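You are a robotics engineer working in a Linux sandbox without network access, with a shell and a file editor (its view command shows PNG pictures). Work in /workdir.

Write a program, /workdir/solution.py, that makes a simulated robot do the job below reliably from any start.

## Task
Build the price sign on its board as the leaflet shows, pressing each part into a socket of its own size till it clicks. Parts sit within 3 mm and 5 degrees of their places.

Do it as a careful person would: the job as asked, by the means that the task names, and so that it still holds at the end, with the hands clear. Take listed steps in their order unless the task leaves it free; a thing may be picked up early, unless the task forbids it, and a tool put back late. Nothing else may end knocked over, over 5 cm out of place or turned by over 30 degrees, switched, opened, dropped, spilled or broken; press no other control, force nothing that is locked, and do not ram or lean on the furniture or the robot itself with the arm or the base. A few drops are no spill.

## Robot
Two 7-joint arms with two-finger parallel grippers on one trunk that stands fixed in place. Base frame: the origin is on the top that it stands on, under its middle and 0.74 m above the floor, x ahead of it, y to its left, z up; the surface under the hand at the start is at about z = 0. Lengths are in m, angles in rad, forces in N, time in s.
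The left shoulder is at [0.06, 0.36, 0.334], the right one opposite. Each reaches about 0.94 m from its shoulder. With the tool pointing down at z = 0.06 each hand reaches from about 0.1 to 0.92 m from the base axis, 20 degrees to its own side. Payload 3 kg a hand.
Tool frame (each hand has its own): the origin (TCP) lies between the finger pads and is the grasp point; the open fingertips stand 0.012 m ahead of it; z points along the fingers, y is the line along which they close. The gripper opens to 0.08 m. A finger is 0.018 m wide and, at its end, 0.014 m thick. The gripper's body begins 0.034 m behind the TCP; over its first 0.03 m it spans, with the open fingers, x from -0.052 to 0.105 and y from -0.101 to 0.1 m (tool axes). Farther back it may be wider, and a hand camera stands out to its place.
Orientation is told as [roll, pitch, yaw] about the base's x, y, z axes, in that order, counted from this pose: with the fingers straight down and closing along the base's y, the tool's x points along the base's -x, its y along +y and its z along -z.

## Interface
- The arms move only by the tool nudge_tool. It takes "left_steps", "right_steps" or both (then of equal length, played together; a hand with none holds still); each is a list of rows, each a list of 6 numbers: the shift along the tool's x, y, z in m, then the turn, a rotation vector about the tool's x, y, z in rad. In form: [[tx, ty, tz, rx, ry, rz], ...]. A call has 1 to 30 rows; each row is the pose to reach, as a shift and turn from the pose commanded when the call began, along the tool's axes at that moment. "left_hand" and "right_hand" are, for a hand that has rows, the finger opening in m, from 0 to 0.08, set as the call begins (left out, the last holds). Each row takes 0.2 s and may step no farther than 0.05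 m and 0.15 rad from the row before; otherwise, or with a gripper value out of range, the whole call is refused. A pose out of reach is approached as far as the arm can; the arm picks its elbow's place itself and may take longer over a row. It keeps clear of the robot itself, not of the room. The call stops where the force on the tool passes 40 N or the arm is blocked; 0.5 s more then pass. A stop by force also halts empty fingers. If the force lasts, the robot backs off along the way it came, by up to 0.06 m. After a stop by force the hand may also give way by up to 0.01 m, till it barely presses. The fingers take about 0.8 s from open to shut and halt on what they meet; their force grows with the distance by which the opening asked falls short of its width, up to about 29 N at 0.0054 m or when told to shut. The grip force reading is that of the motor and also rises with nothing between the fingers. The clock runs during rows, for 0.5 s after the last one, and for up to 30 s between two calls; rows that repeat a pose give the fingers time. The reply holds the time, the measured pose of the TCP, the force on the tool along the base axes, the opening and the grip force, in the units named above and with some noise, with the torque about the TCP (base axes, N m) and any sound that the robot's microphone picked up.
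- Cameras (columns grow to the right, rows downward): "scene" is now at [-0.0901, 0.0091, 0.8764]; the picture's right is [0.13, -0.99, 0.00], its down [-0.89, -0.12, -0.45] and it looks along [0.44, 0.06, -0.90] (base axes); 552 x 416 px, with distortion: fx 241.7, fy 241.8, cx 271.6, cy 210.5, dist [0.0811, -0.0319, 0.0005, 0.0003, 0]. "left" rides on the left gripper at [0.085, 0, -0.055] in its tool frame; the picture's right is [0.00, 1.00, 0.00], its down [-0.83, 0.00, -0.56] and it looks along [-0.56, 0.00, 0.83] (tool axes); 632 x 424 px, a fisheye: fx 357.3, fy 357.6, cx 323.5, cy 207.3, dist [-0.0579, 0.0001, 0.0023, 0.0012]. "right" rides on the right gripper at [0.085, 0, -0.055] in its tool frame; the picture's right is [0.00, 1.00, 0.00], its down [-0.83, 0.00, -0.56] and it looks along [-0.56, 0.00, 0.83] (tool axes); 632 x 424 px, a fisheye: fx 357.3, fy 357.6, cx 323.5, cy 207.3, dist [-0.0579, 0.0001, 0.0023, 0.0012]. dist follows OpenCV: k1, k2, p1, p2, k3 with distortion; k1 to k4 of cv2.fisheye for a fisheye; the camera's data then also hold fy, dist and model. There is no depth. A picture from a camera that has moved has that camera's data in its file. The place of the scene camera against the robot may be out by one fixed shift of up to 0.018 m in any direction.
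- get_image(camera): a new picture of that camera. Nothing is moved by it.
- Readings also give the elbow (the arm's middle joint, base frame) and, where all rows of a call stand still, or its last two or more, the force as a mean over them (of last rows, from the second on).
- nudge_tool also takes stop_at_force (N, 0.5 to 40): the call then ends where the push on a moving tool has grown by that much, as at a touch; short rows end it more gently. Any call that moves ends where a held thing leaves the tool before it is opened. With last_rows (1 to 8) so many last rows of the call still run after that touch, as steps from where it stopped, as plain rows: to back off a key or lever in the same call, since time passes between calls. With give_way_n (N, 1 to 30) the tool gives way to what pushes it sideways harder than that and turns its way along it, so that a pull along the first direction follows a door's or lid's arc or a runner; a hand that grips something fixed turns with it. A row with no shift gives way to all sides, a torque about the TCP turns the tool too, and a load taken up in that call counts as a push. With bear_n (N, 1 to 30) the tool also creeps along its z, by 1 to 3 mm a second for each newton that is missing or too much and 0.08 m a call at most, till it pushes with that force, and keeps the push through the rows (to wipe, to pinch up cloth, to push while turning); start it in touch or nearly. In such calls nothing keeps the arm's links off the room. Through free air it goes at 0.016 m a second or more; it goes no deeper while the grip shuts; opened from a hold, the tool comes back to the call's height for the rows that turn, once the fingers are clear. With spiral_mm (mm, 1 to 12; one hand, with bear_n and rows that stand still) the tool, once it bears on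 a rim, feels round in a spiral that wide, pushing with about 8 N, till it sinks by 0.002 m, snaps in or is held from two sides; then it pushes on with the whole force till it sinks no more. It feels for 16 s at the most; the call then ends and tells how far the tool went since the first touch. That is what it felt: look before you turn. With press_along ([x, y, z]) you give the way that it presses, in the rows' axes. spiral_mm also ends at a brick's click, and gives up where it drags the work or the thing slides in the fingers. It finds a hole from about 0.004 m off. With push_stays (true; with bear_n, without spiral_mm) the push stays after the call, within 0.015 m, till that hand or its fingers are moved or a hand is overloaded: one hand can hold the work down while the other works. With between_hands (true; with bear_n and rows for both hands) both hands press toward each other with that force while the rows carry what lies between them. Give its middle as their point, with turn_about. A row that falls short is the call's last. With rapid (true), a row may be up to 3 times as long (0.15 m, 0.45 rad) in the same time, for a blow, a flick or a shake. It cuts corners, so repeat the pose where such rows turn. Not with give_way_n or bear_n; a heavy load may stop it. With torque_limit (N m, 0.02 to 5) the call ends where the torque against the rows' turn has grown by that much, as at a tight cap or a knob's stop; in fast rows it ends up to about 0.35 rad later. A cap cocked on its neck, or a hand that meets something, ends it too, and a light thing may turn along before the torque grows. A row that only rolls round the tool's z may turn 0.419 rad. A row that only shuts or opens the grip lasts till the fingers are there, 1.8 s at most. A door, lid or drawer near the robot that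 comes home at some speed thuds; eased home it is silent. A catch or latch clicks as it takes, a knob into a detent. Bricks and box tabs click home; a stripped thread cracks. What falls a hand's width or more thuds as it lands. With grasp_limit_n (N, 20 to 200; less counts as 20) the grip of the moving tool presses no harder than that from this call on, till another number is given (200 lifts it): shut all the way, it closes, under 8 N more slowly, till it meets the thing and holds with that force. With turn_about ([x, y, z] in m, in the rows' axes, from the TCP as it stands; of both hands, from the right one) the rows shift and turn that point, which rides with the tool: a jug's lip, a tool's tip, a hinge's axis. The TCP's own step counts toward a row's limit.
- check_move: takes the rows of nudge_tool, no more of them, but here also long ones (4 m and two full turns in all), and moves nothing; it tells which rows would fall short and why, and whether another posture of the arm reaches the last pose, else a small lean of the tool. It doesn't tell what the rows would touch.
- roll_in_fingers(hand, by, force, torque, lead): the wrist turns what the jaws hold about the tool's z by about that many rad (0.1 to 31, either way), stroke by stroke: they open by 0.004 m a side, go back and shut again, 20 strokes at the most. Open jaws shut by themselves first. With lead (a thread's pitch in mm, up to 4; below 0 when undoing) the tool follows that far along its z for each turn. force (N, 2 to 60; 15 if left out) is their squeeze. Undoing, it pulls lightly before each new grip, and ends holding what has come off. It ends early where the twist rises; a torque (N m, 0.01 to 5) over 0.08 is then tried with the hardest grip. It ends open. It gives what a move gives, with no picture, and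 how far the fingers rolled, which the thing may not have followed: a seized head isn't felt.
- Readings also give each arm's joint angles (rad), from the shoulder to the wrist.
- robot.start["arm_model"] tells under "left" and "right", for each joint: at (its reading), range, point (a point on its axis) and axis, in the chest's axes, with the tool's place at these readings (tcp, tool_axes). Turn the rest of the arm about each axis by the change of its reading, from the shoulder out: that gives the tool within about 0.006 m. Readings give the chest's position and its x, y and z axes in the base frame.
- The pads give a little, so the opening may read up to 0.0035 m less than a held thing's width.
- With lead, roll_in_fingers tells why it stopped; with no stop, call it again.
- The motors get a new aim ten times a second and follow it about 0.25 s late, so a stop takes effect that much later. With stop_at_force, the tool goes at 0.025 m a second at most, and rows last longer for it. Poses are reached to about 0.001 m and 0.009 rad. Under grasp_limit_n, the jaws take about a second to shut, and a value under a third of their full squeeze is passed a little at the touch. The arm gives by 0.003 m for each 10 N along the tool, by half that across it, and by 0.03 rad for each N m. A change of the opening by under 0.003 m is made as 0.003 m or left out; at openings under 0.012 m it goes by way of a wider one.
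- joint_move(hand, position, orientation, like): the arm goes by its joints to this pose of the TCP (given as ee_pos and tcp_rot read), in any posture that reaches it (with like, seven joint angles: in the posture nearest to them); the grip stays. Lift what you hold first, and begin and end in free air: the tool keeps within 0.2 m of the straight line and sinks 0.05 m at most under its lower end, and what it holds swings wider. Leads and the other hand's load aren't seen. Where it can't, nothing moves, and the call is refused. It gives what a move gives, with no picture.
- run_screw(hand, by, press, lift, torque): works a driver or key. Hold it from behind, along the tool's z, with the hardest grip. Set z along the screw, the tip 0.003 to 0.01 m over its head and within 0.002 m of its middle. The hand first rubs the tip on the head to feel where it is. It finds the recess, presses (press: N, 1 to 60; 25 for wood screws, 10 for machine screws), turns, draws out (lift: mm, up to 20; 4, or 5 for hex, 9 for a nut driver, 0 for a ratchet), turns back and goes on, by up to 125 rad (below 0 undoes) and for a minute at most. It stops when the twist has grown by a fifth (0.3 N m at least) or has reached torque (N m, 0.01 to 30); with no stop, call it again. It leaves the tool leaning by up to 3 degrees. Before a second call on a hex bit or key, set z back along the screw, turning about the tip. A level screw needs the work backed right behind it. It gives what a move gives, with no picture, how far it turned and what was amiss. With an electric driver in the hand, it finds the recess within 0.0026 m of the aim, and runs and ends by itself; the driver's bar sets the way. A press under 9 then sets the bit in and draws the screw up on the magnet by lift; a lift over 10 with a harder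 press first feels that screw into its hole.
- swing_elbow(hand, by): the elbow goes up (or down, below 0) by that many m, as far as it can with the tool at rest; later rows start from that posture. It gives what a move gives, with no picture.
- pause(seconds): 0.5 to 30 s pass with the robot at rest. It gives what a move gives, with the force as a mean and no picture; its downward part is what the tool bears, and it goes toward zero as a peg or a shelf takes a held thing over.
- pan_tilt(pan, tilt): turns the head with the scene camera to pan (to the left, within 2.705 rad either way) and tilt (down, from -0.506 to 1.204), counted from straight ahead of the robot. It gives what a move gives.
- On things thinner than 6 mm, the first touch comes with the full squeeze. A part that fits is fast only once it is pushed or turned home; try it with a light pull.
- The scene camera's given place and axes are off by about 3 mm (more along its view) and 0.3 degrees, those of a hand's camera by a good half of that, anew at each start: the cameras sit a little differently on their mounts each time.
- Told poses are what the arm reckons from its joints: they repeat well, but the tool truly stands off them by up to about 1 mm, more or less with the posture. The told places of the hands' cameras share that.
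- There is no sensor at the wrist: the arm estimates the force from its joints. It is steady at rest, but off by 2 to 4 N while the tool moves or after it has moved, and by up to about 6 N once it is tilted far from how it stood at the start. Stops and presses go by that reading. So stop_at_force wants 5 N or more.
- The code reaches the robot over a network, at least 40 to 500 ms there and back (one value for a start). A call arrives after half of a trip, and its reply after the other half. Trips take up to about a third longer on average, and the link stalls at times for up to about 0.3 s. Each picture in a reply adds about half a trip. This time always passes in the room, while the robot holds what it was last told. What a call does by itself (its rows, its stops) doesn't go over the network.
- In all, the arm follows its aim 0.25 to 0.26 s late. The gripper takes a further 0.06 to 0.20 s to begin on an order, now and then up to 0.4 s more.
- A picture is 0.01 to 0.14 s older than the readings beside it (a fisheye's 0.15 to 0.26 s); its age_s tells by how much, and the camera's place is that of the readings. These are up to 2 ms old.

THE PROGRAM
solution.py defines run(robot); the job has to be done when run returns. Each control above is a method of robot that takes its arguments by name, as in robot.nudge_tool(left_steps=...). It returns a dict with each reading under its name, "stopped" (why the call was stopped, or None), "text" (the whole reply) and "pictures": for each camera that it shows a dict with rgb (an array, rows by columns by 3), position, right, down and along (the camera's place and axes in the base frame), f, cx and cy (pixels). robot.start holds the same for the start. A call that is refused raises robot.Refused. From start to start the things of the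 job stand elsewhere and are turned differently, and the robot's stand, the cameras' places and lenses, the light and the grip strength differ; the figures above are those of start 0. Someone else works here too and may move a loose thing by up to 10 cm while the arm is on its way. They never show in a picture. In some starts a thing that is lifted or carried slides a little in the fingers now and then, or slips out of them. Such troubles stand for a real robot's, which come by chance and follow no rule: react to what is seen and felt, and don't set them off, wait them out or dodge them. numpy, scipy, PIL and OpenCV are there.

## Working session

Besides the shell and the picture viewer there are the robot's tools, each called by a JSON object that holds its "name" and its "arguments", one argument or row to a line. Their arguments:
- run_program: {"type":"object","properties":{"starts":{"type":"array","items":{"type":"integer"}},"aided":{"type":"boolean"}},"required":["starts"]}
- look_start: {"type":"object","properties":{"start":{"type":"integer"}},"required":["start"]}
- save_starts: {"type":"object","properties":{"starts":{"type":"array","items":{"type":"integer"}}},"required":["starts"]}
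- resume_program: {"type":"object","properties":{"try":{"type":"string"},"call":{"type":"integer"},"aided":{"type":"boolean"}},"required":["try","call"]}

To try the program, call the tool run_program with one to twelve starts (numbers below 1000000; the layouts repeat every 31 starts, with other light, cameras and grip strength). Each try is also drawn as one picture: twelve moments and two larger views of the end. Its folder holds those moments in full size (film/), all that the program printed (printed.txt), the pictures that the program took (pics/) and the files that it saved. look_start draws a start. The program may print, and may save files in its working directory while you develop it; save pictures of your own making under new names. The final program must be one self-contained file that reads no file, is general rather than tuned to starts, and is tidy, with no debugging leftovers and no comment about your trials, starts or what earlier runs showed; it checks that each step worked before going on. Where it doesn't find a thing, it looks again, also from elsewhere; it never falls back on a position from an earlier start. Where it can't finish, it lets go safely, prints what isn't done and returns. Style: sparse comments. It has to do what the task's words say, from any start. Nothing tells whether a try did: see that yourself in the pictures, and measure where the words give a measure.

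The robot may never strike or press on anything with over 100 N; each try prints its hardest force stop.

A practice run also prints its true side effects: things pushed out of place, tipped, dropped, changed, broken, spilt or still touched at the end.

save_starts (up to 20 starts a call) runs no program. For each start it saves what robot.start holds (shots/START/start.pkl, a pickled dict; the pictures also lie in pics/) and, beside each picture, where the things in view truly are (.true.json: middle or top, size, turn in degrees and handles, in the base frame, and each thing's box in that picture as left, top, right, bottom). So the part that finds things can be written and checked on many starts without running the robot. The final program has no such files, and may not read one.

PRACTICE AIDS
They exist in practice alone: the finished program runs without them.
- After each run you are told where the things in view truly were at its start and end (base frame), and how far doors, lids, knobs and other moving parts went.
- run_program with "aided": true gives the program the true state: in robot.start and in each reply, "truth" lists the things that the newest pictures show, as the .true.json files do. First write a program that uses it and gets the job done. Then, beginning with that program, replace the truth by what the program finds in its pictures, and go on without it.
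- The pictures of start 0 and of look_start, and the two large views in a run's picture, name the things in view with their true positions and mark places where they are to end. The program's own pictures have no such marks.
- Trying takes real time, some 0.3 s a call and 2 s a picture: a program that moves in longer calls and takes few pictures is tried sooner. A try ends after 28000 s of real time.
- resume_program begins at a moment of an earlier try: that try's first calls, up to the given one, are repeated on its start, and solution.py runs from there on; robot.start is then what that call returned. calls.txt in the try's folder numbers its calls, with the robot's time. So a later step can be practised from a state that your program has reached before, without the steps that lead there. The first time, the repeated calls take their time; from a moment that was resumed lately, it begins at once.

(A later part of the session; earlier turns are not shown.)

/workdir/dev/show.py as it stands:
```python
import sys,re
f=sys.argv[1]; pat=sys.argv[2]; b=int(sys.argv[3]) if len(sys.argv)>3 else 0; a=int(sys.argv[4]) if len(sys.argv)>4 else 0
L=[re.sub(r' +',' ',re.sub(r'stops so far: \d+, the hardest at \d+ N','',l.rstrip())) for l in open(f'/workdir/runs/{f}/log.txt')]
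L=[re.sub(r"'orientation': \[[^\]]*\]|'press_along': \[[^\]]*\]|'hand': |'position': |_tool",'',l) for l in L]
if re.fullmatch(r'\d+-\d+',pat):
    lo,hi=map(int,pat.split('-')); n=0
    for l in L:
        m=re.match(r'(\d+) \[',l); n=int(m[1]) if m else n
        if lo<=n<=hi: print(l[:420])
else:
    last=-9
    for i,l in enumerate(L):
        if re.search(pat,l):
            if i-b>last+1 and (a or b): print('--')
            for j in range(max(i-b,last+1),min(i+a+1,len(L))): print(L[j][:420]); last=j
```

{"name": "run_program", "arguments": {
  "starts": [103,106,109,113,114,116,117,121,122,105,98,100]
}}

```text
start 103: the program ran to its end; ended at 1077 s after 657 calls; force stops 0; side effects: none; picture: runs/032_start103/film.png
truly, at the start (base frame, m): sign board middle [0.325, 0.2, 0.012], turned -90.0 degrees; short red bar middle [0.267, 0.438, 0.007], turned 40.0 degrees; short red bar middle [0.204, 0.373, 0.007], turned -152.0 degrees; long red bar middle [0.474, 0.151, 0.007], turned 64.0 degrees; long red bar middle [0.397, 0.512, 0.007], turned 166.0 degrees; long red bar middle [0.473, 0.5, 0.007], turned 36.0 degrees; long red bar middle [0.467, 0.264, 0.007], turned 150.0 degrees; short green bar middle [0.382, -0.095, 0.006], turned 168.0 degrees; short green bar middle [0.384, 0.027, 0.006], turned 76.0 degrees; short green bar middle [0.094, 0.127, 0.006], turned -57.0 degrees; long green bar middle [0.464, 0.072, 0.006], turned 148.0 degrees; long green bar middle [0.23, -0.079, 0.006], turned -102.0 degrees; long green bar middle [0.177, 0.149, 0.006], turned 149.0 degrees; long green bar middle [0.51, -0.214, 0.006], turned 151.0 degrees; yellow dot middle [0.346, 0.476, 0.007], turned -120.0 degrees; blue driver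 middle [0.173, -0.164, 0.01], turned -121.0 degrees
truly, at the end (base frame, m): sign board middle [0.322, 0.197, 0.012], turned -90.0 degrees; short red bar middle [0.376, 0.263, 0.027], turned 90.0 degrees; short red bar middle [0.24, 0.263, 0.027], turned 90.0 degrees; short red bar middle [0.308, 0.263, 0.027], turned 90.0 degrees; long red bar middle [0.342, 0.29, 0.027], turned 90.0 degrees; long red bar middle [0.274, 0.236, 0.027], turned 90.0 degrees; long red bar middle [0.342, 0.236, 0.027], turned 89.0 degrees; long red bar middle [0.274, 0.29, 0.027], turned 90.0 degrees; short green bar middle [0.238, 0.155, 0.027], turned 90.0 degrees; short green bar middle [0.346, 0.155, 0.027], turned 89.0 degrees; short green bar middle [0.292, 0.155, 0.027], turned 90.0 degrees; long green bar middle [0.319, 0.133, 0.027], turned 90.0 degrees; long green bar middle [0.265, 0.133, 0.027], turned 89.0 degrees; long green bar middle [0.266, 0.177, 0.027], turned 90.0 degrees; long green bar middle [0.32, 0.177, 0.027], turned -90.0 degrees; yellow dot middle [0.24, 0.205, 0.027], turned 180.0 degrees
Trying again: the long green bar is not where it was
The sign is built.

start 106: the program ran to its end; ended at 1194 s after 653 calls; force stops 0; side effects: none; picture: runs/032_start106/film.png
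truly, at the start (base frame, m): sign board middle [0.325, 0.0, 0.012], turned -90.0 degrees; short red bar middle [0.183, -0.018, 0.007], turned -54.0 degrees; short red bar middle [0.362, 0.426, 0.007], turned 30.0 degrees; short red bar middle [0.475, 0.319, 0.007], turned -69.0 degrees; long red bar middle [0.212, 0.238, 0.007], turned 176.0 degrees; long red bar middle [0.297, 0.308, 0.007], turned -1.0 degrees; long red bar middle [0.382, 0.313, 0.007], turned 117.0 degrees; long red bar middle [0.456, 0.432, 0.007], turned 102.0 degrees; short green bar middle [0.271, -0.268, 0.006], turned 41.0 degrees; short green bar middle [0.246, -0.423, 0.006], turned 6.0 degrees; short green bar middle [0.484, -0.043, 0.006], turned 171.0 degrees; long green bar middle [0.338, -0.19, 0.006], turned -170.0 degrees; long green bar middle [0.469, -0.181, 0.006], turned 103.0 degrees; long green bar middle [0.173, -0.106, 0.006], turned -179.0 degrees; long green bar middle [0.232, -0.165, 0.006], turned -105.0 degrees; yellow dot middle [0.539, 0.301, 0.007], turned 44.0 degrees
truly, at the end (base frame, m): sign board middle [0.323, -0.002, 0.012], turned -89.0 degrees; short red bar middle [0.24, 0.063, 0.027], turned 90.0 degrees; short red bar middle [0.376, 0.065, 0.027], turned -89.0 degrees; short red bar middle [0.308, 0.064, 0.027], turned 91.0 degrees; long red bar middle [0.342, 0.091, 0.027], turned 91.0 degrees; long red bar middle [0.343, 0.037, 0.027], turned 91.0 degrees; long red bar middle [0.274, 0.09, 0.027], turned 91.0 degrees; long red bar middle [0.275, 0.036, 0.027], turned 91.0 degrees; short green bar middle [0.349, -0.044, 0.027], turned 91.0 degrees; short green bar middle [0.241, -0.045, 0.027], turned 91.0 degrees; short green bar middle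 [0.295, -0.044, 0.027], turned 90.0 degrees; long green bar middle [0.267, -0.023, 0.027], turned -90.0 degrees; long green bar middle [0.321, -0.022, 0.027], turned -89.0 degrees; long green bar middle [0.322, -0.066, 0.027], turned -89.0 degrees; long green bar middle [0.268, -0.067, 0.027], turned 91.0 degrees; yellow dot middle [0.241, 0.005, 0.027], turned 1.0 degrees
Trying again: the short red bar is not where it was
Trying again: the short green bar slipped out
The sign is built.

start 109: the program ran to its end; ended at 1017 s after 661 calls; force stops 1, the hardest at 40 N; side effects: none; picture: runs/032_start109/film.png
truly, at the start (base frame, m): sign board middle [0.325, 0.15, 0.012], turned -90.0 degrees; short red bar middle [0.407, 0.55, 0.007], turned 95.0 degrees; short red bar middle [0.291, 0.419, 0.007], turned 180.0 degrees; short red bar middle [0.227, 0.521, 0.007], turned 173.0 degrees; long red bar middle [0.346, 0.532, 0.007], turned 130.0 degrees; long red bar middle [0.4, 0.354, 0.007], turned -40.0 degrees; long red bar middle [0.219, 0.418, 0.007], turned 56.0 degrees; long red bar middle [0.47, 0.322, 0.007], turned -21.0 degrees; short green bar middle [0.427, -0.289, 0.006], turned -161.0 degrees; short green bar middle [0.365, -0.071, 0.006], turned 157.0 degrees; short green bar middle [0.464, -0.007, 0.006], turned -21.0 degrees; long green bar middle [0.165, 0.085, 0.006], turned 35.0 degrees; long green bar middle [0.454, -0.116, 0.006], turned 150.0 degrees; long green bar middle [0.225, -0.042, 0.006], turned 0.0 degrees; long green bar middle [0.495, -0.199, 0.006], turned 111.0 degrees; yellow dot middle [0.43, 0.423, 0.007], turned 32.0 degrees
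truly, at the end (base frame, m): sign board middle [0.321, 0.151, 0.012], turned -91.0 degrees; short red bar middle [0.376, 0.216, 0.027], turned -90.0 degrees; short red bar middle [0.24, 0.218, 0.027], turned 89.0 degrees; short red bar middle [0.308, 0.217, 0.027], turned -91.0 degrees; long red bar middle [0.342, 0.189, 0.027], turned -91.0 degrees; long red bar middle [0.274, 0.19, 0.027], turned 89.0 degrees; long red bar middle [0.275, 0.244, 0.027], turned 89.0 degrees; long red bar middle [0.343, 0.243, 0.027], turned 89.0 degrees; short green bar middle [0.292, 0.109, 0.027], turned -90.0 degrees; short green bar middle [0.346, 0.108, 0.027], turned -91.0 degrees; short green bar middle [0.238, 0.11, 0.027], turned 89.0 degrees; long green bar middle [0.265, 0.131, 0.027], turned -91.0 degrees; long green bar middle [0.319, 0.087, 0.027], turned -91.0 degrees; long green bar middle [0.265, 0.087, 0.027], turned -91.0 degrees; long green bar middle [0.319, 0.131, 0.027], turned -91.0 degrees; yellow dot middle [0.239, 0.16, 0.027], turned -1.0 degrees
Trying again: the long red bar slipped out
The sign is built.

start 113: the program ran to its end; ended at 1163 s after 622 calls; force stops 0; side effects: none; picture: runs/032_start113/film.png
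truly, at the start (base frame, m): sign board middle [0.274, 0.004, 0.012], turned -157.0 degrees; short red bar middle [0.387, 0.423, 0.007], turned -163.0 degrees; short red bar middle [0.263, 0.277, 0.007], turned 69.0 degrees; short red bar middle [0.46, -0.001, 0.007], turned 59.0 degrees; long red bar middle [0.354, 0.206, 0.007], turned 73.0 degrees; long red bar middle [0.456, 0.385, 0.007], turned 168.0 degrees; long red bar middle [0.35, 0.275, 0.007], turned -95.0 degrees; long red bar middle [0.479, 0.178, 0.007], turned -11.0 degrees; short green bar middle [0.218, -0.2, 0.006], turned -177.0 degrees; short green bar middle [0.495, -0.256, 0.006], turned 119.0 degrees; short green bar middle [0.256, -0.31, 0.006], turned -60.0 degrees; long green bar middle [0.348, -0.312, 0.006], turned 108.0 degrees; long green bar middle [0.489, -0.344, 0.006], turned 22.0 degrees; long green bar middle [0.204, -0.276, 0.006], turned -5.0 degrees; long green bar middle [0.301, -0.167, 0.006], turned 86.0 degrees; yellow dot middle [0.261, 0.373, 0.007], turned -142.0 degrees
truly, at the end (base frame, m): sign board middle [0.272, 0.004, 0.012], turned -158.0 degrees; short red bar middle [0.353, -0.021, 0.027], turned 22.0 degrees; short red bar middle [0.302, 0.105, 0.027], turned 22.0 degrees; short red bar middle [0.327, 0.042, 0.027], turned 22.0 degrees; long red bar middle [0.315, 0.0, 0.027], turned -158.0 degrees; long red bar middle [0.365, 0.021, 0.027], turned 22.0 degrees; long red bar middle [0.339, 0.084, 0.027], turned -158.0 degrees; long red bar middle [0.29, 0.063, 0.027], turned -158.0 degrees; short green bar middle [0.242, -0.035, 0.027], turned 22.0 degrees; short green bar middle [0.222, 0.015, 0.027], turned -158.0 degrees; short green bar middle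 [0.201, 0.065, 0.027], turned -158.0 degrees; long green bar middle [0.232, 0.048, 0.027], turned -158.0 degrees; long green bar middle [0.253, -0.002, 0.027], turned 23.0 degrees; long green bar middle [0.191, 0.031, 0.027], turned -158.0 degrees; long green bar middle [0.212, -0.018, 0.027], turned -158.0 degrees; yellow dot middle [0.248, 0.083, 0.027], turned 113.0 degrees
Trying again: the short red bar is not where it was
The sign is built.

start 114: the program ran to its end; ended at 1069 s after 670 calls; force stops 0; side effects: none; picture: runs/032_start114/film.png
truly, at the start (base frame, m): sign board middle [0.395, 0.046, 0.012], turned -88.0 degrees; short red bar middle [0.174, 0.269, 0.007], turned 91.0 degrees; short red bar middle [0.241, 0.122, 0.007], turned -85.0 degrees; short red bar middle [0.558, 0.277, 0.007], turned -9.0 degrees; long red bar middle [0.255, 0.236, 0.007], turned -121.0 degrees; long red bar middle [0.246, 0.386, 0.007], turned 62.0 degrees; long red bar middle [0.403, 0.392, 0.007], turned 35.0 degrees; long red bar middle [0.237, 0.02, 0.007], turned 151.0 degrees; short green bar middle [0.235, -0.07, 0.006], turned 9.0 degrees; short green bar middle [0.29, -0.302, 0.006], turned 71.0 degrees; short green bar middle [0.387, -0.404, 0.006], turned 158.0 degrees; long green bar middle [0.364, -0.161, 0.006], turned 147.0 degrees; long green bar middle [0.517, -0.229, 0.006], turned 4.0 degrees; long green bar middle [0.489, -0.292, 0.006], turned 97.0 degrees; long green bar middle [0.149, -0.211, 0.006], turned 143.0 degrees; yellow dot middle [0.241, 0.311, 0.007], turned -25.0 degrees
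truly, at the end (base frame, m): sign board middle [0.378, 0.068, 0.012], turned -88.0 degrees; short red bar middle [0.294, 0.132, 0.027], turned 92.0 degrees; short red bar middle [0.43, 0.136, 0.027], turned 92.0 degrees; short red bar middle [0.362, 0.134, 0.027], turned 92.0 degrees; long red bar middle [0.395, 0.162, 0.027], turned 92.0 degrees; long red bar middle [0.327, 0.16, 0.027], turned 91.0 degrees; long red bar middle [0.329, 0.106, 0.027], turned 92.0 degrees; long red bar middle [0.397, 0.108, 0.027], turned 92.0 degrees; short green bar middle [0.296, 0.024, 0.027], turned -88.0 degrees; short green bar middle [0.35, 0.025, 0.027], turned 92.0 degrees; short green bar middle [0.404, 0.027, 0.027], turned -88.0 degrees; long green bar middle [0.378, 0.004, 0.027], turned -88.0 degrees; long green bar middle [0.323, 0.047, 0.027], turned -88.0 degrees; long green bar middle [0.377, 0.048, 0.027], turned -88.0 degrees; long green bar middle [0.324, 0.003, 0.027], turned -88.0 degrees; yellow dot middle [0.296, 0.074, 0.027], turned -179.0 degrees
Trying again: the long green bar lies otherwise than it seemed
Trying again: the long green bar lies otherwise than it seemed
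Trying again: the long green bar lies otherwise than it seemed
Trying again: the fingers missed the long green bar
The sign is built.

start 116: the program ran to its end; ended at 1082 s after 691 calls; force stops 0; side effects: none; picture: runs/032_start116/film.png
truly, at the start (base frame, m): sign board middle [0.325, 0.0, 0.012], turned -90.0 degrees; short red bar middle [0.476, 0.147, 0.007], turned -81.0 degrees; short red bar middle [0.323, 0.298, 0.007], turned -66.0 degrees; short red bar middle [0.185, 0.114, 0.007], turned 151.0 degrees; long red bar middle [0.386, 0.163, 0.007], turned -75.0 degrees; long red bar middle [0.473, 0.028, 0.007], turned -159.0 degrees; long red bar middle [0.201, 0.297, 0.007], turned 141.0 degrees; long red bar middle [0.41, 0.409, 0.007], turned -3.0 degrees; short green bar middle [0.388, -0.206, 0.006], turned 162.0 degrees; short green bar middle [0.154, -0.14, 0.006], turned -115.0 degrees; short green bar middle [0.488, -0.039, 0.006], turned 31.0 degrees; long green bar middle [0.269, -0.396, 0.006], turned -172.0 degrees; long green bar middle [0.169, -0.012, 0.006], turned -173.0 degrees; long green bar middle [0.434, -0.379, 0.006], turned -104.0 degrees; long green bar middle [0.188, -0.197, 0.006], turned -112.0 degrees; yellow dot middle [0.375, 0.286, 0.007], turned 20.0 degrees
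truly, at the end (base frame, m): sign board middle [0.319, 0.0, 0.012], turned -91.0 degrees; short red bar middle [0.238, 0.067, 0.027], turned 89.0 degrees; short red bar middle [0.306, 0.066, 0.027], turned 89.0 degrees; short red bar middle [0.374, 0.065, 0.027], turned 90.0 degrees; long red bar middle [0.272, 0.093, 0.027], turned 90.0 degrees; long red bar middle [0.339, 0.038, 0.027], turned -90.0 degrees; long red bar middle [0.271, 0.039, 0.027], turned 89.0 degrees; long red bar middle [0.34, 0.092, 0.027], turned 89.0 degrees; short green bar middle [0.289, -0.042, 0.027], turned -91.0 degrees; short green bar middle [0.343, -0.043, 0.027], turned 89.0 degrees; short green bar middle [0.235, -0.041, 0.027], turned 89.0 degrees; long green bar middle [0.316, -0.064, 0.027], turned -90.0 degrees; long green bar middle [0.317, -0.02, 0.027], turned -91.0 degrees; long green bar middle [0.262, -0.064, 0.027], turned -91.0 degrees; long green bar middle [0.263, -0.02, 0.027], turned -91.0 degrees; yellow dot middle [0.237, 0.009, 0.027], turned -1.0 degrees
Trying again: the short red bar lies otherwise than it seemed
The sign is built.

start 117: the program ran to its end; ended at 1088 s after 667 calls; force stops 0; side effects: none; picture: runs/032_start117/film.png
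truly, at the start (base frame, m): sign board middle [0.285, -0.074, 0.012], turned 2.0 degrees; short red bar middle [0.478, 0.049, 0.007], turned -166.0 degrees; short red bar middle [0.3, 0.084, 0.007], turned 119.0 degrees; short red bar middle [0.43, 0.186, 0.007], turned 57.0 degrees; long red bar middle [0.395, 0.346, 0.007], turned 112.0 degrees; long red bar middle [0.291, 0.142, 0.007], turned -105.0 degrees; long red bar middle [0.229, 0.269, 0.007], turned -95.0 degrees; long red bar middle [0.541, 0.153, 0.007], turned -46.0 degrees; short green bar middle [0.457, -0.106, 0.006], turned 3.0 degrees; short green bar middle [0.447, -0.158, 0.006], turned 101.0 degrees; short green bar middle [0.346, -0.265, 0.006], turned 142.0 degrees; long green bar middle [0.285, -0.525, 0.006], turned 2.0 degrees; long green bar middle [0.541, -0.403, 0.006], turned -73.0 degrees; long green bar middle [0.279, -0.26, 0.006], turned 111.0 degrees; long green bar middle [0.373, -0.459, 0.006], turned -28.0 degrees; yellow dot middle [0.134, 0.187, 0.007], turned 165.0 degrees
truly, at the end (base frame, m): sign board middle [0.279, -0.074, 0.012], turned 1.0 degrees; short red bar middle [0.215, -0.158, 0.027], turned 2.0 degrees; short red bar middle [0.212, -0.022, 0.027], turned 1.0 degrees; short red bar middle [0.213, -0.09, 0.027], turned 1.0 degrees; long red bar middle [0.185, -0.056, 0.027], turned 1.0 degrees; long red bar middle [0.239, -0.055, 0.027], turned -178.0 degrees; long red bar middle [0.241, -0.123, 0.027], turned -178.0 degrees; long red bar middle [0.187, -0.124, 0.027], turned -179.0 degrees; short green bar middle [0.322, -0.102, 0.027], turned 1.0 degrees; short green bar middle [0.32, -0.048, 0.027], turned -179.0 degrees; short green bar middle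 [0.323, -0.156, 0.027], turned -179.0 degrees; long green bar middle [0.3, -0.129, 0.027], turned -179.0 degrees; long green bar middle [0.343, -0.074, 0.027], turned 1.0 degrees; long green bar middle [0.344, -0.128, 0.027], turned -178.0 degrees; long green bar middle [0.299, -0.075, 0.027], turned 2.0 degrees; yellow dot middle [0.273, -0.156, 0.027], turned 92.0 degrees
Trying again: the short red bar is not where it was
The sign is built.

start 121: the program ran to its end; ended at 1050 s after 663 calls; force stops 1, the hardest at 40 N; side effects: none; picture: runs/032_start121/film.png
truly, at the start (base frame, m): sign board middle [0.325, 0.2, 0.012], turned -90.0 degrees; short red bar middle [0.314, 0.583, 0.007], turned -31.0 degrees; short red bar middle [0.343, 0.382, 0.007], turned -23.0 degrees; short red bar middle [0.472, 0.518, 0.007], turned -75.0 degrees; long red bar middle [0.441, 0.401, 0.007], turned -143.0 degrees; long red bar middle [0.241, 0.477, 0.007], turned -1.0 degrees; long red bar middle [0.235, 0.569, 0.007], turned 109.0 degrees; short green bar middle [0.41, -0.067, 0.006], turned -5.0 degrees; short green bar middle [0.274, -0.054, 0.006], turned 58.0 degrees; short green bar middle [0.468, 0.002, 0.006], turned 89.0 degrees; long green bar middle [0.48, 0.302, 0.006], turned 172.0 degrees; long green bar middle [0.416, -0.173, 0.006], turned -106.0 degrees; long green bar middle [0.337, 0.0, 0.006], turned -144.0 degrees; long green bar middle [0.193, 0.214, 0.006], turned -162.0 degrees; yellow dot middle [0.457, 0.465, 0.007], turned -131.0 degrees; blue driver middle [0.178, -0.043, 0.01], turned -171.0 degrees
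truly, at the end (base frame, m): sign board middle [0.323, 0.197, 0.012], turned -89.0 degrees; short red bar middle [0.309, 0.263, 0.027], turned 91.0 degrees; short red bar middle [0.241, 0.263, 0.027], turned 91.0 degrees; short red bar middle [0.377, 0.264, 0.027], turned -89.0 degrees; long red bar middle [0.275, 0.236, 0.027], turned 91.0 degrees; long red bar middle [0.275, 0.29, 0.027], turned 91.0 degrees; long red bar middle [0.343, 0.291, 0.027], turned 91.0 degrees; long red bar middle [0.343, 0.237, 0.027], turned 91.0 degrees; short green bar middle [0.295, 0.155, 0.027], turned 91.0 degrees; short green bar middle [0.241, 0.155, 0.027], turned 91.0 degrees; short green bar middle [0.349, 0.156, 0.027], turned 91.0 degrees; long green bar middle [0.322, 0.177, 0.027], turned 91.0 degrees; long green bar middle [0.268, 0.133, 0.027], turned -90.0 degrees; long green bar middle [0.322, 0.133, 0.027], turned -90.0 degrees; long green bar middle [0.268, 0.177, 0.027], turned 91.0 degrees; yellow dot middle [0.241, 0.205, 0.027], turned -180.0 degrees
Trying again: the short green bar is not where it was
The sign is built.

start 122: the program ran to its end; ended at 1009 s after 638 calls; force stops 0; side effects: none; picture: runs/032_start122/film.png
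truly, at the start (base frame, m): sign board middle [0.325, 0.0, 0.012], turned -90.0 degrees; short red bar middle [0.365, 0.296, 0.007], turned -99.0 degrees; short red bar middle [0.367, 0.191, 0.007], turned 82.0 degrees; short red bar middle [0.276, 0.177, 0.007], turned -138.0 degrees; long red bar middle [0.493, 0.185, 0.007], turned -23.0 degrees; long red bar middle [0.488, 0.073, 0.007], turned 34.0 degrees; long red bar middle [0.371, 0.408, 0.007], turned 54.0 degrees; long red bar middle [0.182, 0.295, 0.007], turned -19.0 degrees; short green bar middle [0.164, -0.015, 0.006], turned 41.0 degrees; short green bar middle [0.128, -0.077, 0.006], turned 94.0 degrees; short green bar middle [0.214, -0.169, 0.006], turned -22.0 degrees; long green bar middle [0.355, -0.341, 0.006], turned 126.0 degrees; long green bar middle [0.125, -0.223, 0.006], turned 40.0 degrees; long green bar middle [0.466, -0.144, 0.006], turned 22.0 degrees; long green bar middle [0.486, -0.225, 0.006], turned 176.0 degrees; yellow dot middle [0.249, 0.424, 0.007], turned 10.0 degrees
truly, at the end (base frame, m): sign board middle [0.321, -0.003, 0.012], turned -89.0 degrees; short red bar middle [0.237, 0.061, 0.027], turned -88.0 degrees; short red bar middle [0.305, 0.063, 0.027], turned 91.0 degrees; short red bar middle [0.373, 0.064, 0.027], turned 91.0 degrees; long red bar middle [0.34, 0.036, 0.027], turned 91.0 degrees; long red bar middle [0.271, 0.089, 0.027], turned 91.0 degrees; long red bar middle [0.272, 0.035, 0.027], turned 91.0 degrees; long red bar middle [0.339, 0.09, 0.027], turned -88.0 degrees; short green bar middle [0.293, -0.046, 0.027], turned 91.0 degrees; short green bar middle [0.239, -0.047, 0.027], turned 91.0 degrees; short green bar middle [0.347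, -0.044, 0.027], turned 91.0 degrees; long green bar middle [0.321, -0.067, 0.027], turned -89.0 degrees; long green bar middle [0.267, -0.068, 0.027], turned 91.0 degrees; long green bar middle [0.266, -0.024, 0.027], turned -89.0 degrees; long green bar middle [0.32, -0.023, 0.027], turned -88.0 degrees; yellow dot middle [0.239, 0.003, 0.027], turned -179.0 degrees
Trying again: the long green bar lies otherwise than it seemed
Trying again: the long green bar lies otherwise than it seemed
Trying again: the long green bar lies otherwise than it seemed
The sign is built.

start 105: the program ran to its end; ended at 1534 s after 837 calls; force stops 0; side effects: none; picture: runs/032_start105/film.png
truly, at the start (base frame, m): sign board middle [0.123, 0.677, 0.012], turned -16.0 degrees; short red bar middle [0.343, 0.674, 0.007], turned -78.0 degrees; short red bar middle [0.41, 1.12, 0.007], turned 82.0 degrees; short red bar middle [0.38, 0.591, 0.007], turned 142.0 degrees; long red bar middle [0.332, 0.744, 0.007], turned 70.0 degrees; long red bar middle [0.374, 1.018, 0.007], turned -168.0 degrees; long red bar middle [0.476, 0.819, 0.007], turned -170.0 degrees; long red bar middle [0.401, 0.849, 0.007], turned -59.0 degrees; short green bar middle [0.444, 0.442, 0.006], turned -103.0 degrees; short green bar middle [0.334, 0.425, 0.006], turned 106.0 degrees; short green bar middle [0.446, 0.629, 0.006], turned 167.0 degrees; long green bar middle [0.33, 0.498, 0.006], turned 108.0 degrees; long green bar middle [0.408, 0.543, 0.006], turned -91.0 degrees; long green bar middle [0.416, 0.682, 0.006], turned -60.0 degrees; long green bar middle [0.099, 0.46, 0.006], turned 33.0 degrees; yellow dot middle [0.14, 1.021, 0.007], turned 27.0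 degrees
truly, at the end (base frame, m): sign board middle [0.125, 0.672, 0.012], turned -17.0 degrees; short red bar middle [0.078, 0.742, 0.027], turned 163.0 degrees; short red bar middle [0.058, 0.677, 0.027], turned 163.0 degrees; short red bar middle [0.039, 0.612, 0.027], turned -17.0 degrees; long red bar middle [0.022, 0.652, 0.027], turned 163.0 degrees; long red bar middle [0.074, 0.637, 0.027], turned 163.0 degrees; long red bar middle [0.094, 0.702, 0.027], turned -17.0 degrees; long red bar middle [0.042, 0.717, 0.027], turned -17.0 degrees; short green bar middle [0.173, 0.684, 0.027], turned 163.0 degrees; short green bar middle [0.142, 0.58, 0.027], turned -17.0 degrees; short green bar middle [0.157, 0.632, 0.027], turned 163.0 degrees; long green bar middle [0.171, 0.6, 0.027], turned -17.0 degrees; long green bar middle [0.144, 0.664, 0.027], turned 163.0 degrees; long green bar middle [0.186, 0.651, 0.027], turned 164.0 degrees; long green bar middle [0.129, 0.612, 0.027], turned -17.0 degrees; yellow dot middle [0.094, 0.595, 0.027], turned -107.0 degrees
The sign is built.

start 98: the program ran to its end; ended at 1158 s after 662 calls; force stops 0; side effects: none; picture: runs/032_start98/film.png
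truly, at the start (base frame, m): sign board middle [0.325, 0.0, 0.012], turned -90.0 degrees; short red bar middle [0.239, 0.321, 0.007], turned -7.0 degrees; short red bar middle [0.338, 0.389, 0.007], turned 4.0 degrees; short red bar middle [0.27, 0.278, 0.007], turned -5.0 degrees; long red bar middle [0.142, -0.051, 0.007], turned -121.0 degrees; long red bar middle [0.135, 0.044, 0.007], turned 84.0 degrees; long red bar middle [0.38, 0.165, 0.007], turned 122.0 degrees; long red bar middle [0.144, 0.18, 0.007], turned 148.0 degrees; short green bar middle [0.18, -0.128, 0.006], turned 26.0 degrees; short green bar middle [0.488, -0.067, 0.006], turned -157.0 degrees; long green bar middle [0.354, -0.305, 0.006], turned -27.0 degrees; long green bar middle [0.144, -0.199, 0.006], turned 127.0 degrees; long green bar middle [0.357, -0.233, 0.006], turned -22.0 degrees; long green bar middle [0.295, -0.304, 0.006], turned -169.0 degrees; yellow dot middle [0.343, 0.227, 0.007], turned -47.0 degrees; blue driver middle [0.539, -0.319, 0.01], turned 1.0 degrees
truly, at the end (base frame, m): sign board middle [0.318, -0.001, 0.012], turned -88.0 degrees; short red bar middle [0.302, 0.064, 0.027], turned -88.0 degrees; short red bar middle [0.234, 0.062, 0.027], turned 92.0 degrees; short red bar middle [0.37, 0.067, 0.027], turned 92.0 degrees; long red bar middle [0.267, 0.09, 0.027], turned -89.0 degrees; long red bar middle [0.337, 0.038, 0.027], turned 91.0 degrees; long red bar middle [0.269, 0.036, 0.027], turned 92.0 degrees; long red bar middle [0.335, 0.092, 0.027], turned 92.0 degrees; short green bar middle [0.344, -0.042, 0.027], turned 91.0 degrees; short green bar middle [0.237, -0.046, 0.027], turned 92.0 degrees; short green bar middle [0.291,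 -0.044, 0.027], turned 92.0 degrees; long green bar middle [0.317, -0.021, 0.027], turned 92.0 degrees; long green bar middle [0.264, -0.067, 0.027], turned -88.0 degrees; long green bar middle [0.263, -0.023, 0.027], turned -88.0 degrees; long green bar middle [0.318, -0.065, 0.027], turned -88.0 degrees; yellow dot middle [0.236, 0.004, 0.027], turned -178.0 degrees
The sign is built.

start 100: the program ran to its end; ended at 1166 s after 690 calls; force stops 0; side effects: none; picture: runs/032_start100/film.png
truly, at the start (base frame, m): sign board middle [0.316, -0.11, 0.012], turned -87.0 degrees; short red bar middle [0.459, -0.062, 0.007], turned -97.0 degrees; short red bar middle [0.351, 0.14, 0.007], turned -95.0 degrees; short red bar middle [0.288, 0.069, 0.007], turned 127.0 degrees; long red bar middle [0.403, 0.314, 0.007], turned 114.0 degrees; long red bar middle [0.225, 0.192, 0.007], turned 93.0 degrees; long red bar middle [0.496, 0.081, 0.007], turned -155.0 degrees; long red bar middle [0.102, 0.02, 0.007], turned 112.0 degrees; short green bar middle [0.462, -0.457, 0.006], turned -4.0 degrees; short green bar middle [0.449, -0.341, 0.006], turned -159.0 degrees; short green bar middle [0.29, -0.302, 0.006], turned 87.0 degrees; long green bar middle [0.359, -0.468, 0.006], turned -80.0 degrees; long green bar middle [0.299, -0.396, 0.006], turned -151.0 degrees; long green bar middle [0.14, -0.44, 0.006], turned -65.0 degrees; long green bar middle [0.063, -0.221, 0.006], turned -50.0 degrees; yellow dot middle [0.286, 0.146, 0.007], turned -153.0 degrees
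truly, at the end (base frame, m): sign board middle [0.313, -0.108, 0.012], turned -87.0 degrees; short red bar middle [0.296, -0.043, 0.027], turned 92.0 degrees; short red bar middle [0.364, -0.04, 0.027], turned -87.0 degrees; short red bar middle [0.228, -0.046, 0.027], turned 93.0 degrees; long red bar middle [0.261, -0.018, 0.027], turned 93.0 degrees; long red bar middle [0.329, -0.014, 0.027], turned -87.0 degrees; long red bar middle [0.331, -0.068, 0.027], turned 92.0 degrees; long red bar middle [0.263, -0.072, 0.027], turned 93.0 degrees; short green bar middle [0.34, -0.149, 0.027], turned -88.0 degrees; short green bar middle [0.232, -0.154, 0.027], turned -88.0 degrees; short green bar middle [0.286, -0.152, 0.027], turned 92.0 degrees; long green bar middle [0.258, -0.131, 0.027], turned -87.0 degrees; long green bar middle [0.312, -0.128, 0.027], turned -87.0 degrees; long green bar middle [0.314, -0.172, 0.027], turned -87.0 degrees; long green bar middle [0.26, -0.175, 0.027], turned 93.0 degrees; blue driver middle [0.291, -0.21, 0.028], turned 93.0 degrees
Trying again: the long green bar lies otherwise than it seemed
Trying again: the long green bar lies otherwise than it seemed
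Trying again: the long green bar lies otherwise than it seemed
Trying again: the long green bar lies otherwise than it seemed
Trying again: the long green bar lies otherwise than it seemed
Trying again: the long green bar lies otherwise than it seemed
Trying again: the fingers missed the long green bar
The sign is built.
```

```bash
cd /workdir; ls runs | tail -15; wc -l src/*.py; python3 dev/show.py 032_start100 'TROUBLE' 0 0 | head -40
```

```text
031_start88
031_start89
031_start92
032_start100
032_start103
032_start105
032_start106
032_start109
032_start113
032_start114
032_start116
032_start117
032_start121
032_start122
032_start98
    72 src/a_head.py
    84 src/b_shape.py
   162 src/c_cam.py
   116 src/d_things.py
   229 src/d_vision.py
   144 src/d_world.py
    88 src/d_y_traces.py
   114 src/e_arm.py
   148 src/f_plan.py
   131 src/f_plan2.py
   163 src/g_hand.py
   702 src/h_job.py
  2153 total
 # pick TROUBLE ('the long green bar lies otherwise than it seemed',)
 # mount TROUBLE ('the long green bar lies otherwise than it seemed',)
 # pick TROUBLE ('the long green bar lies otherwise than it seemed',)
 # mount TROUBLE ('the long green bar lies otherwise than it seemed',)
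 # pick TROUBLE ('the long green bar lies otherwise than it seemed',)
 # mount TROUBLE ('the long green bar lies otherwise than it seemed',)
 # pick TROUBLE ('the long green bar lies otherwise than it seemed',)
 # mount TROUBLE ('the long green bar lies otherwise than it seemed',)
 # pick TROUBLE ('the long green bar lies otherwise than it seemed',)
 # mount TROUBLE ('the long green bar lies otherwise than it seemed',)
 # pick TROUBLE ('the long green bar lies otherwise than it seemed',)
 # mount TROUBLE ('the long green bar lies otherwise than it seemed',)
 # pick TROUBLE ('the fingers missed the long green bar', array([ 0.14, -0.45, 0.02]))
 # mount TROUBLE ('the fingers missed the long green bar', array([ 0.14, -0.45, 0.02]))
```

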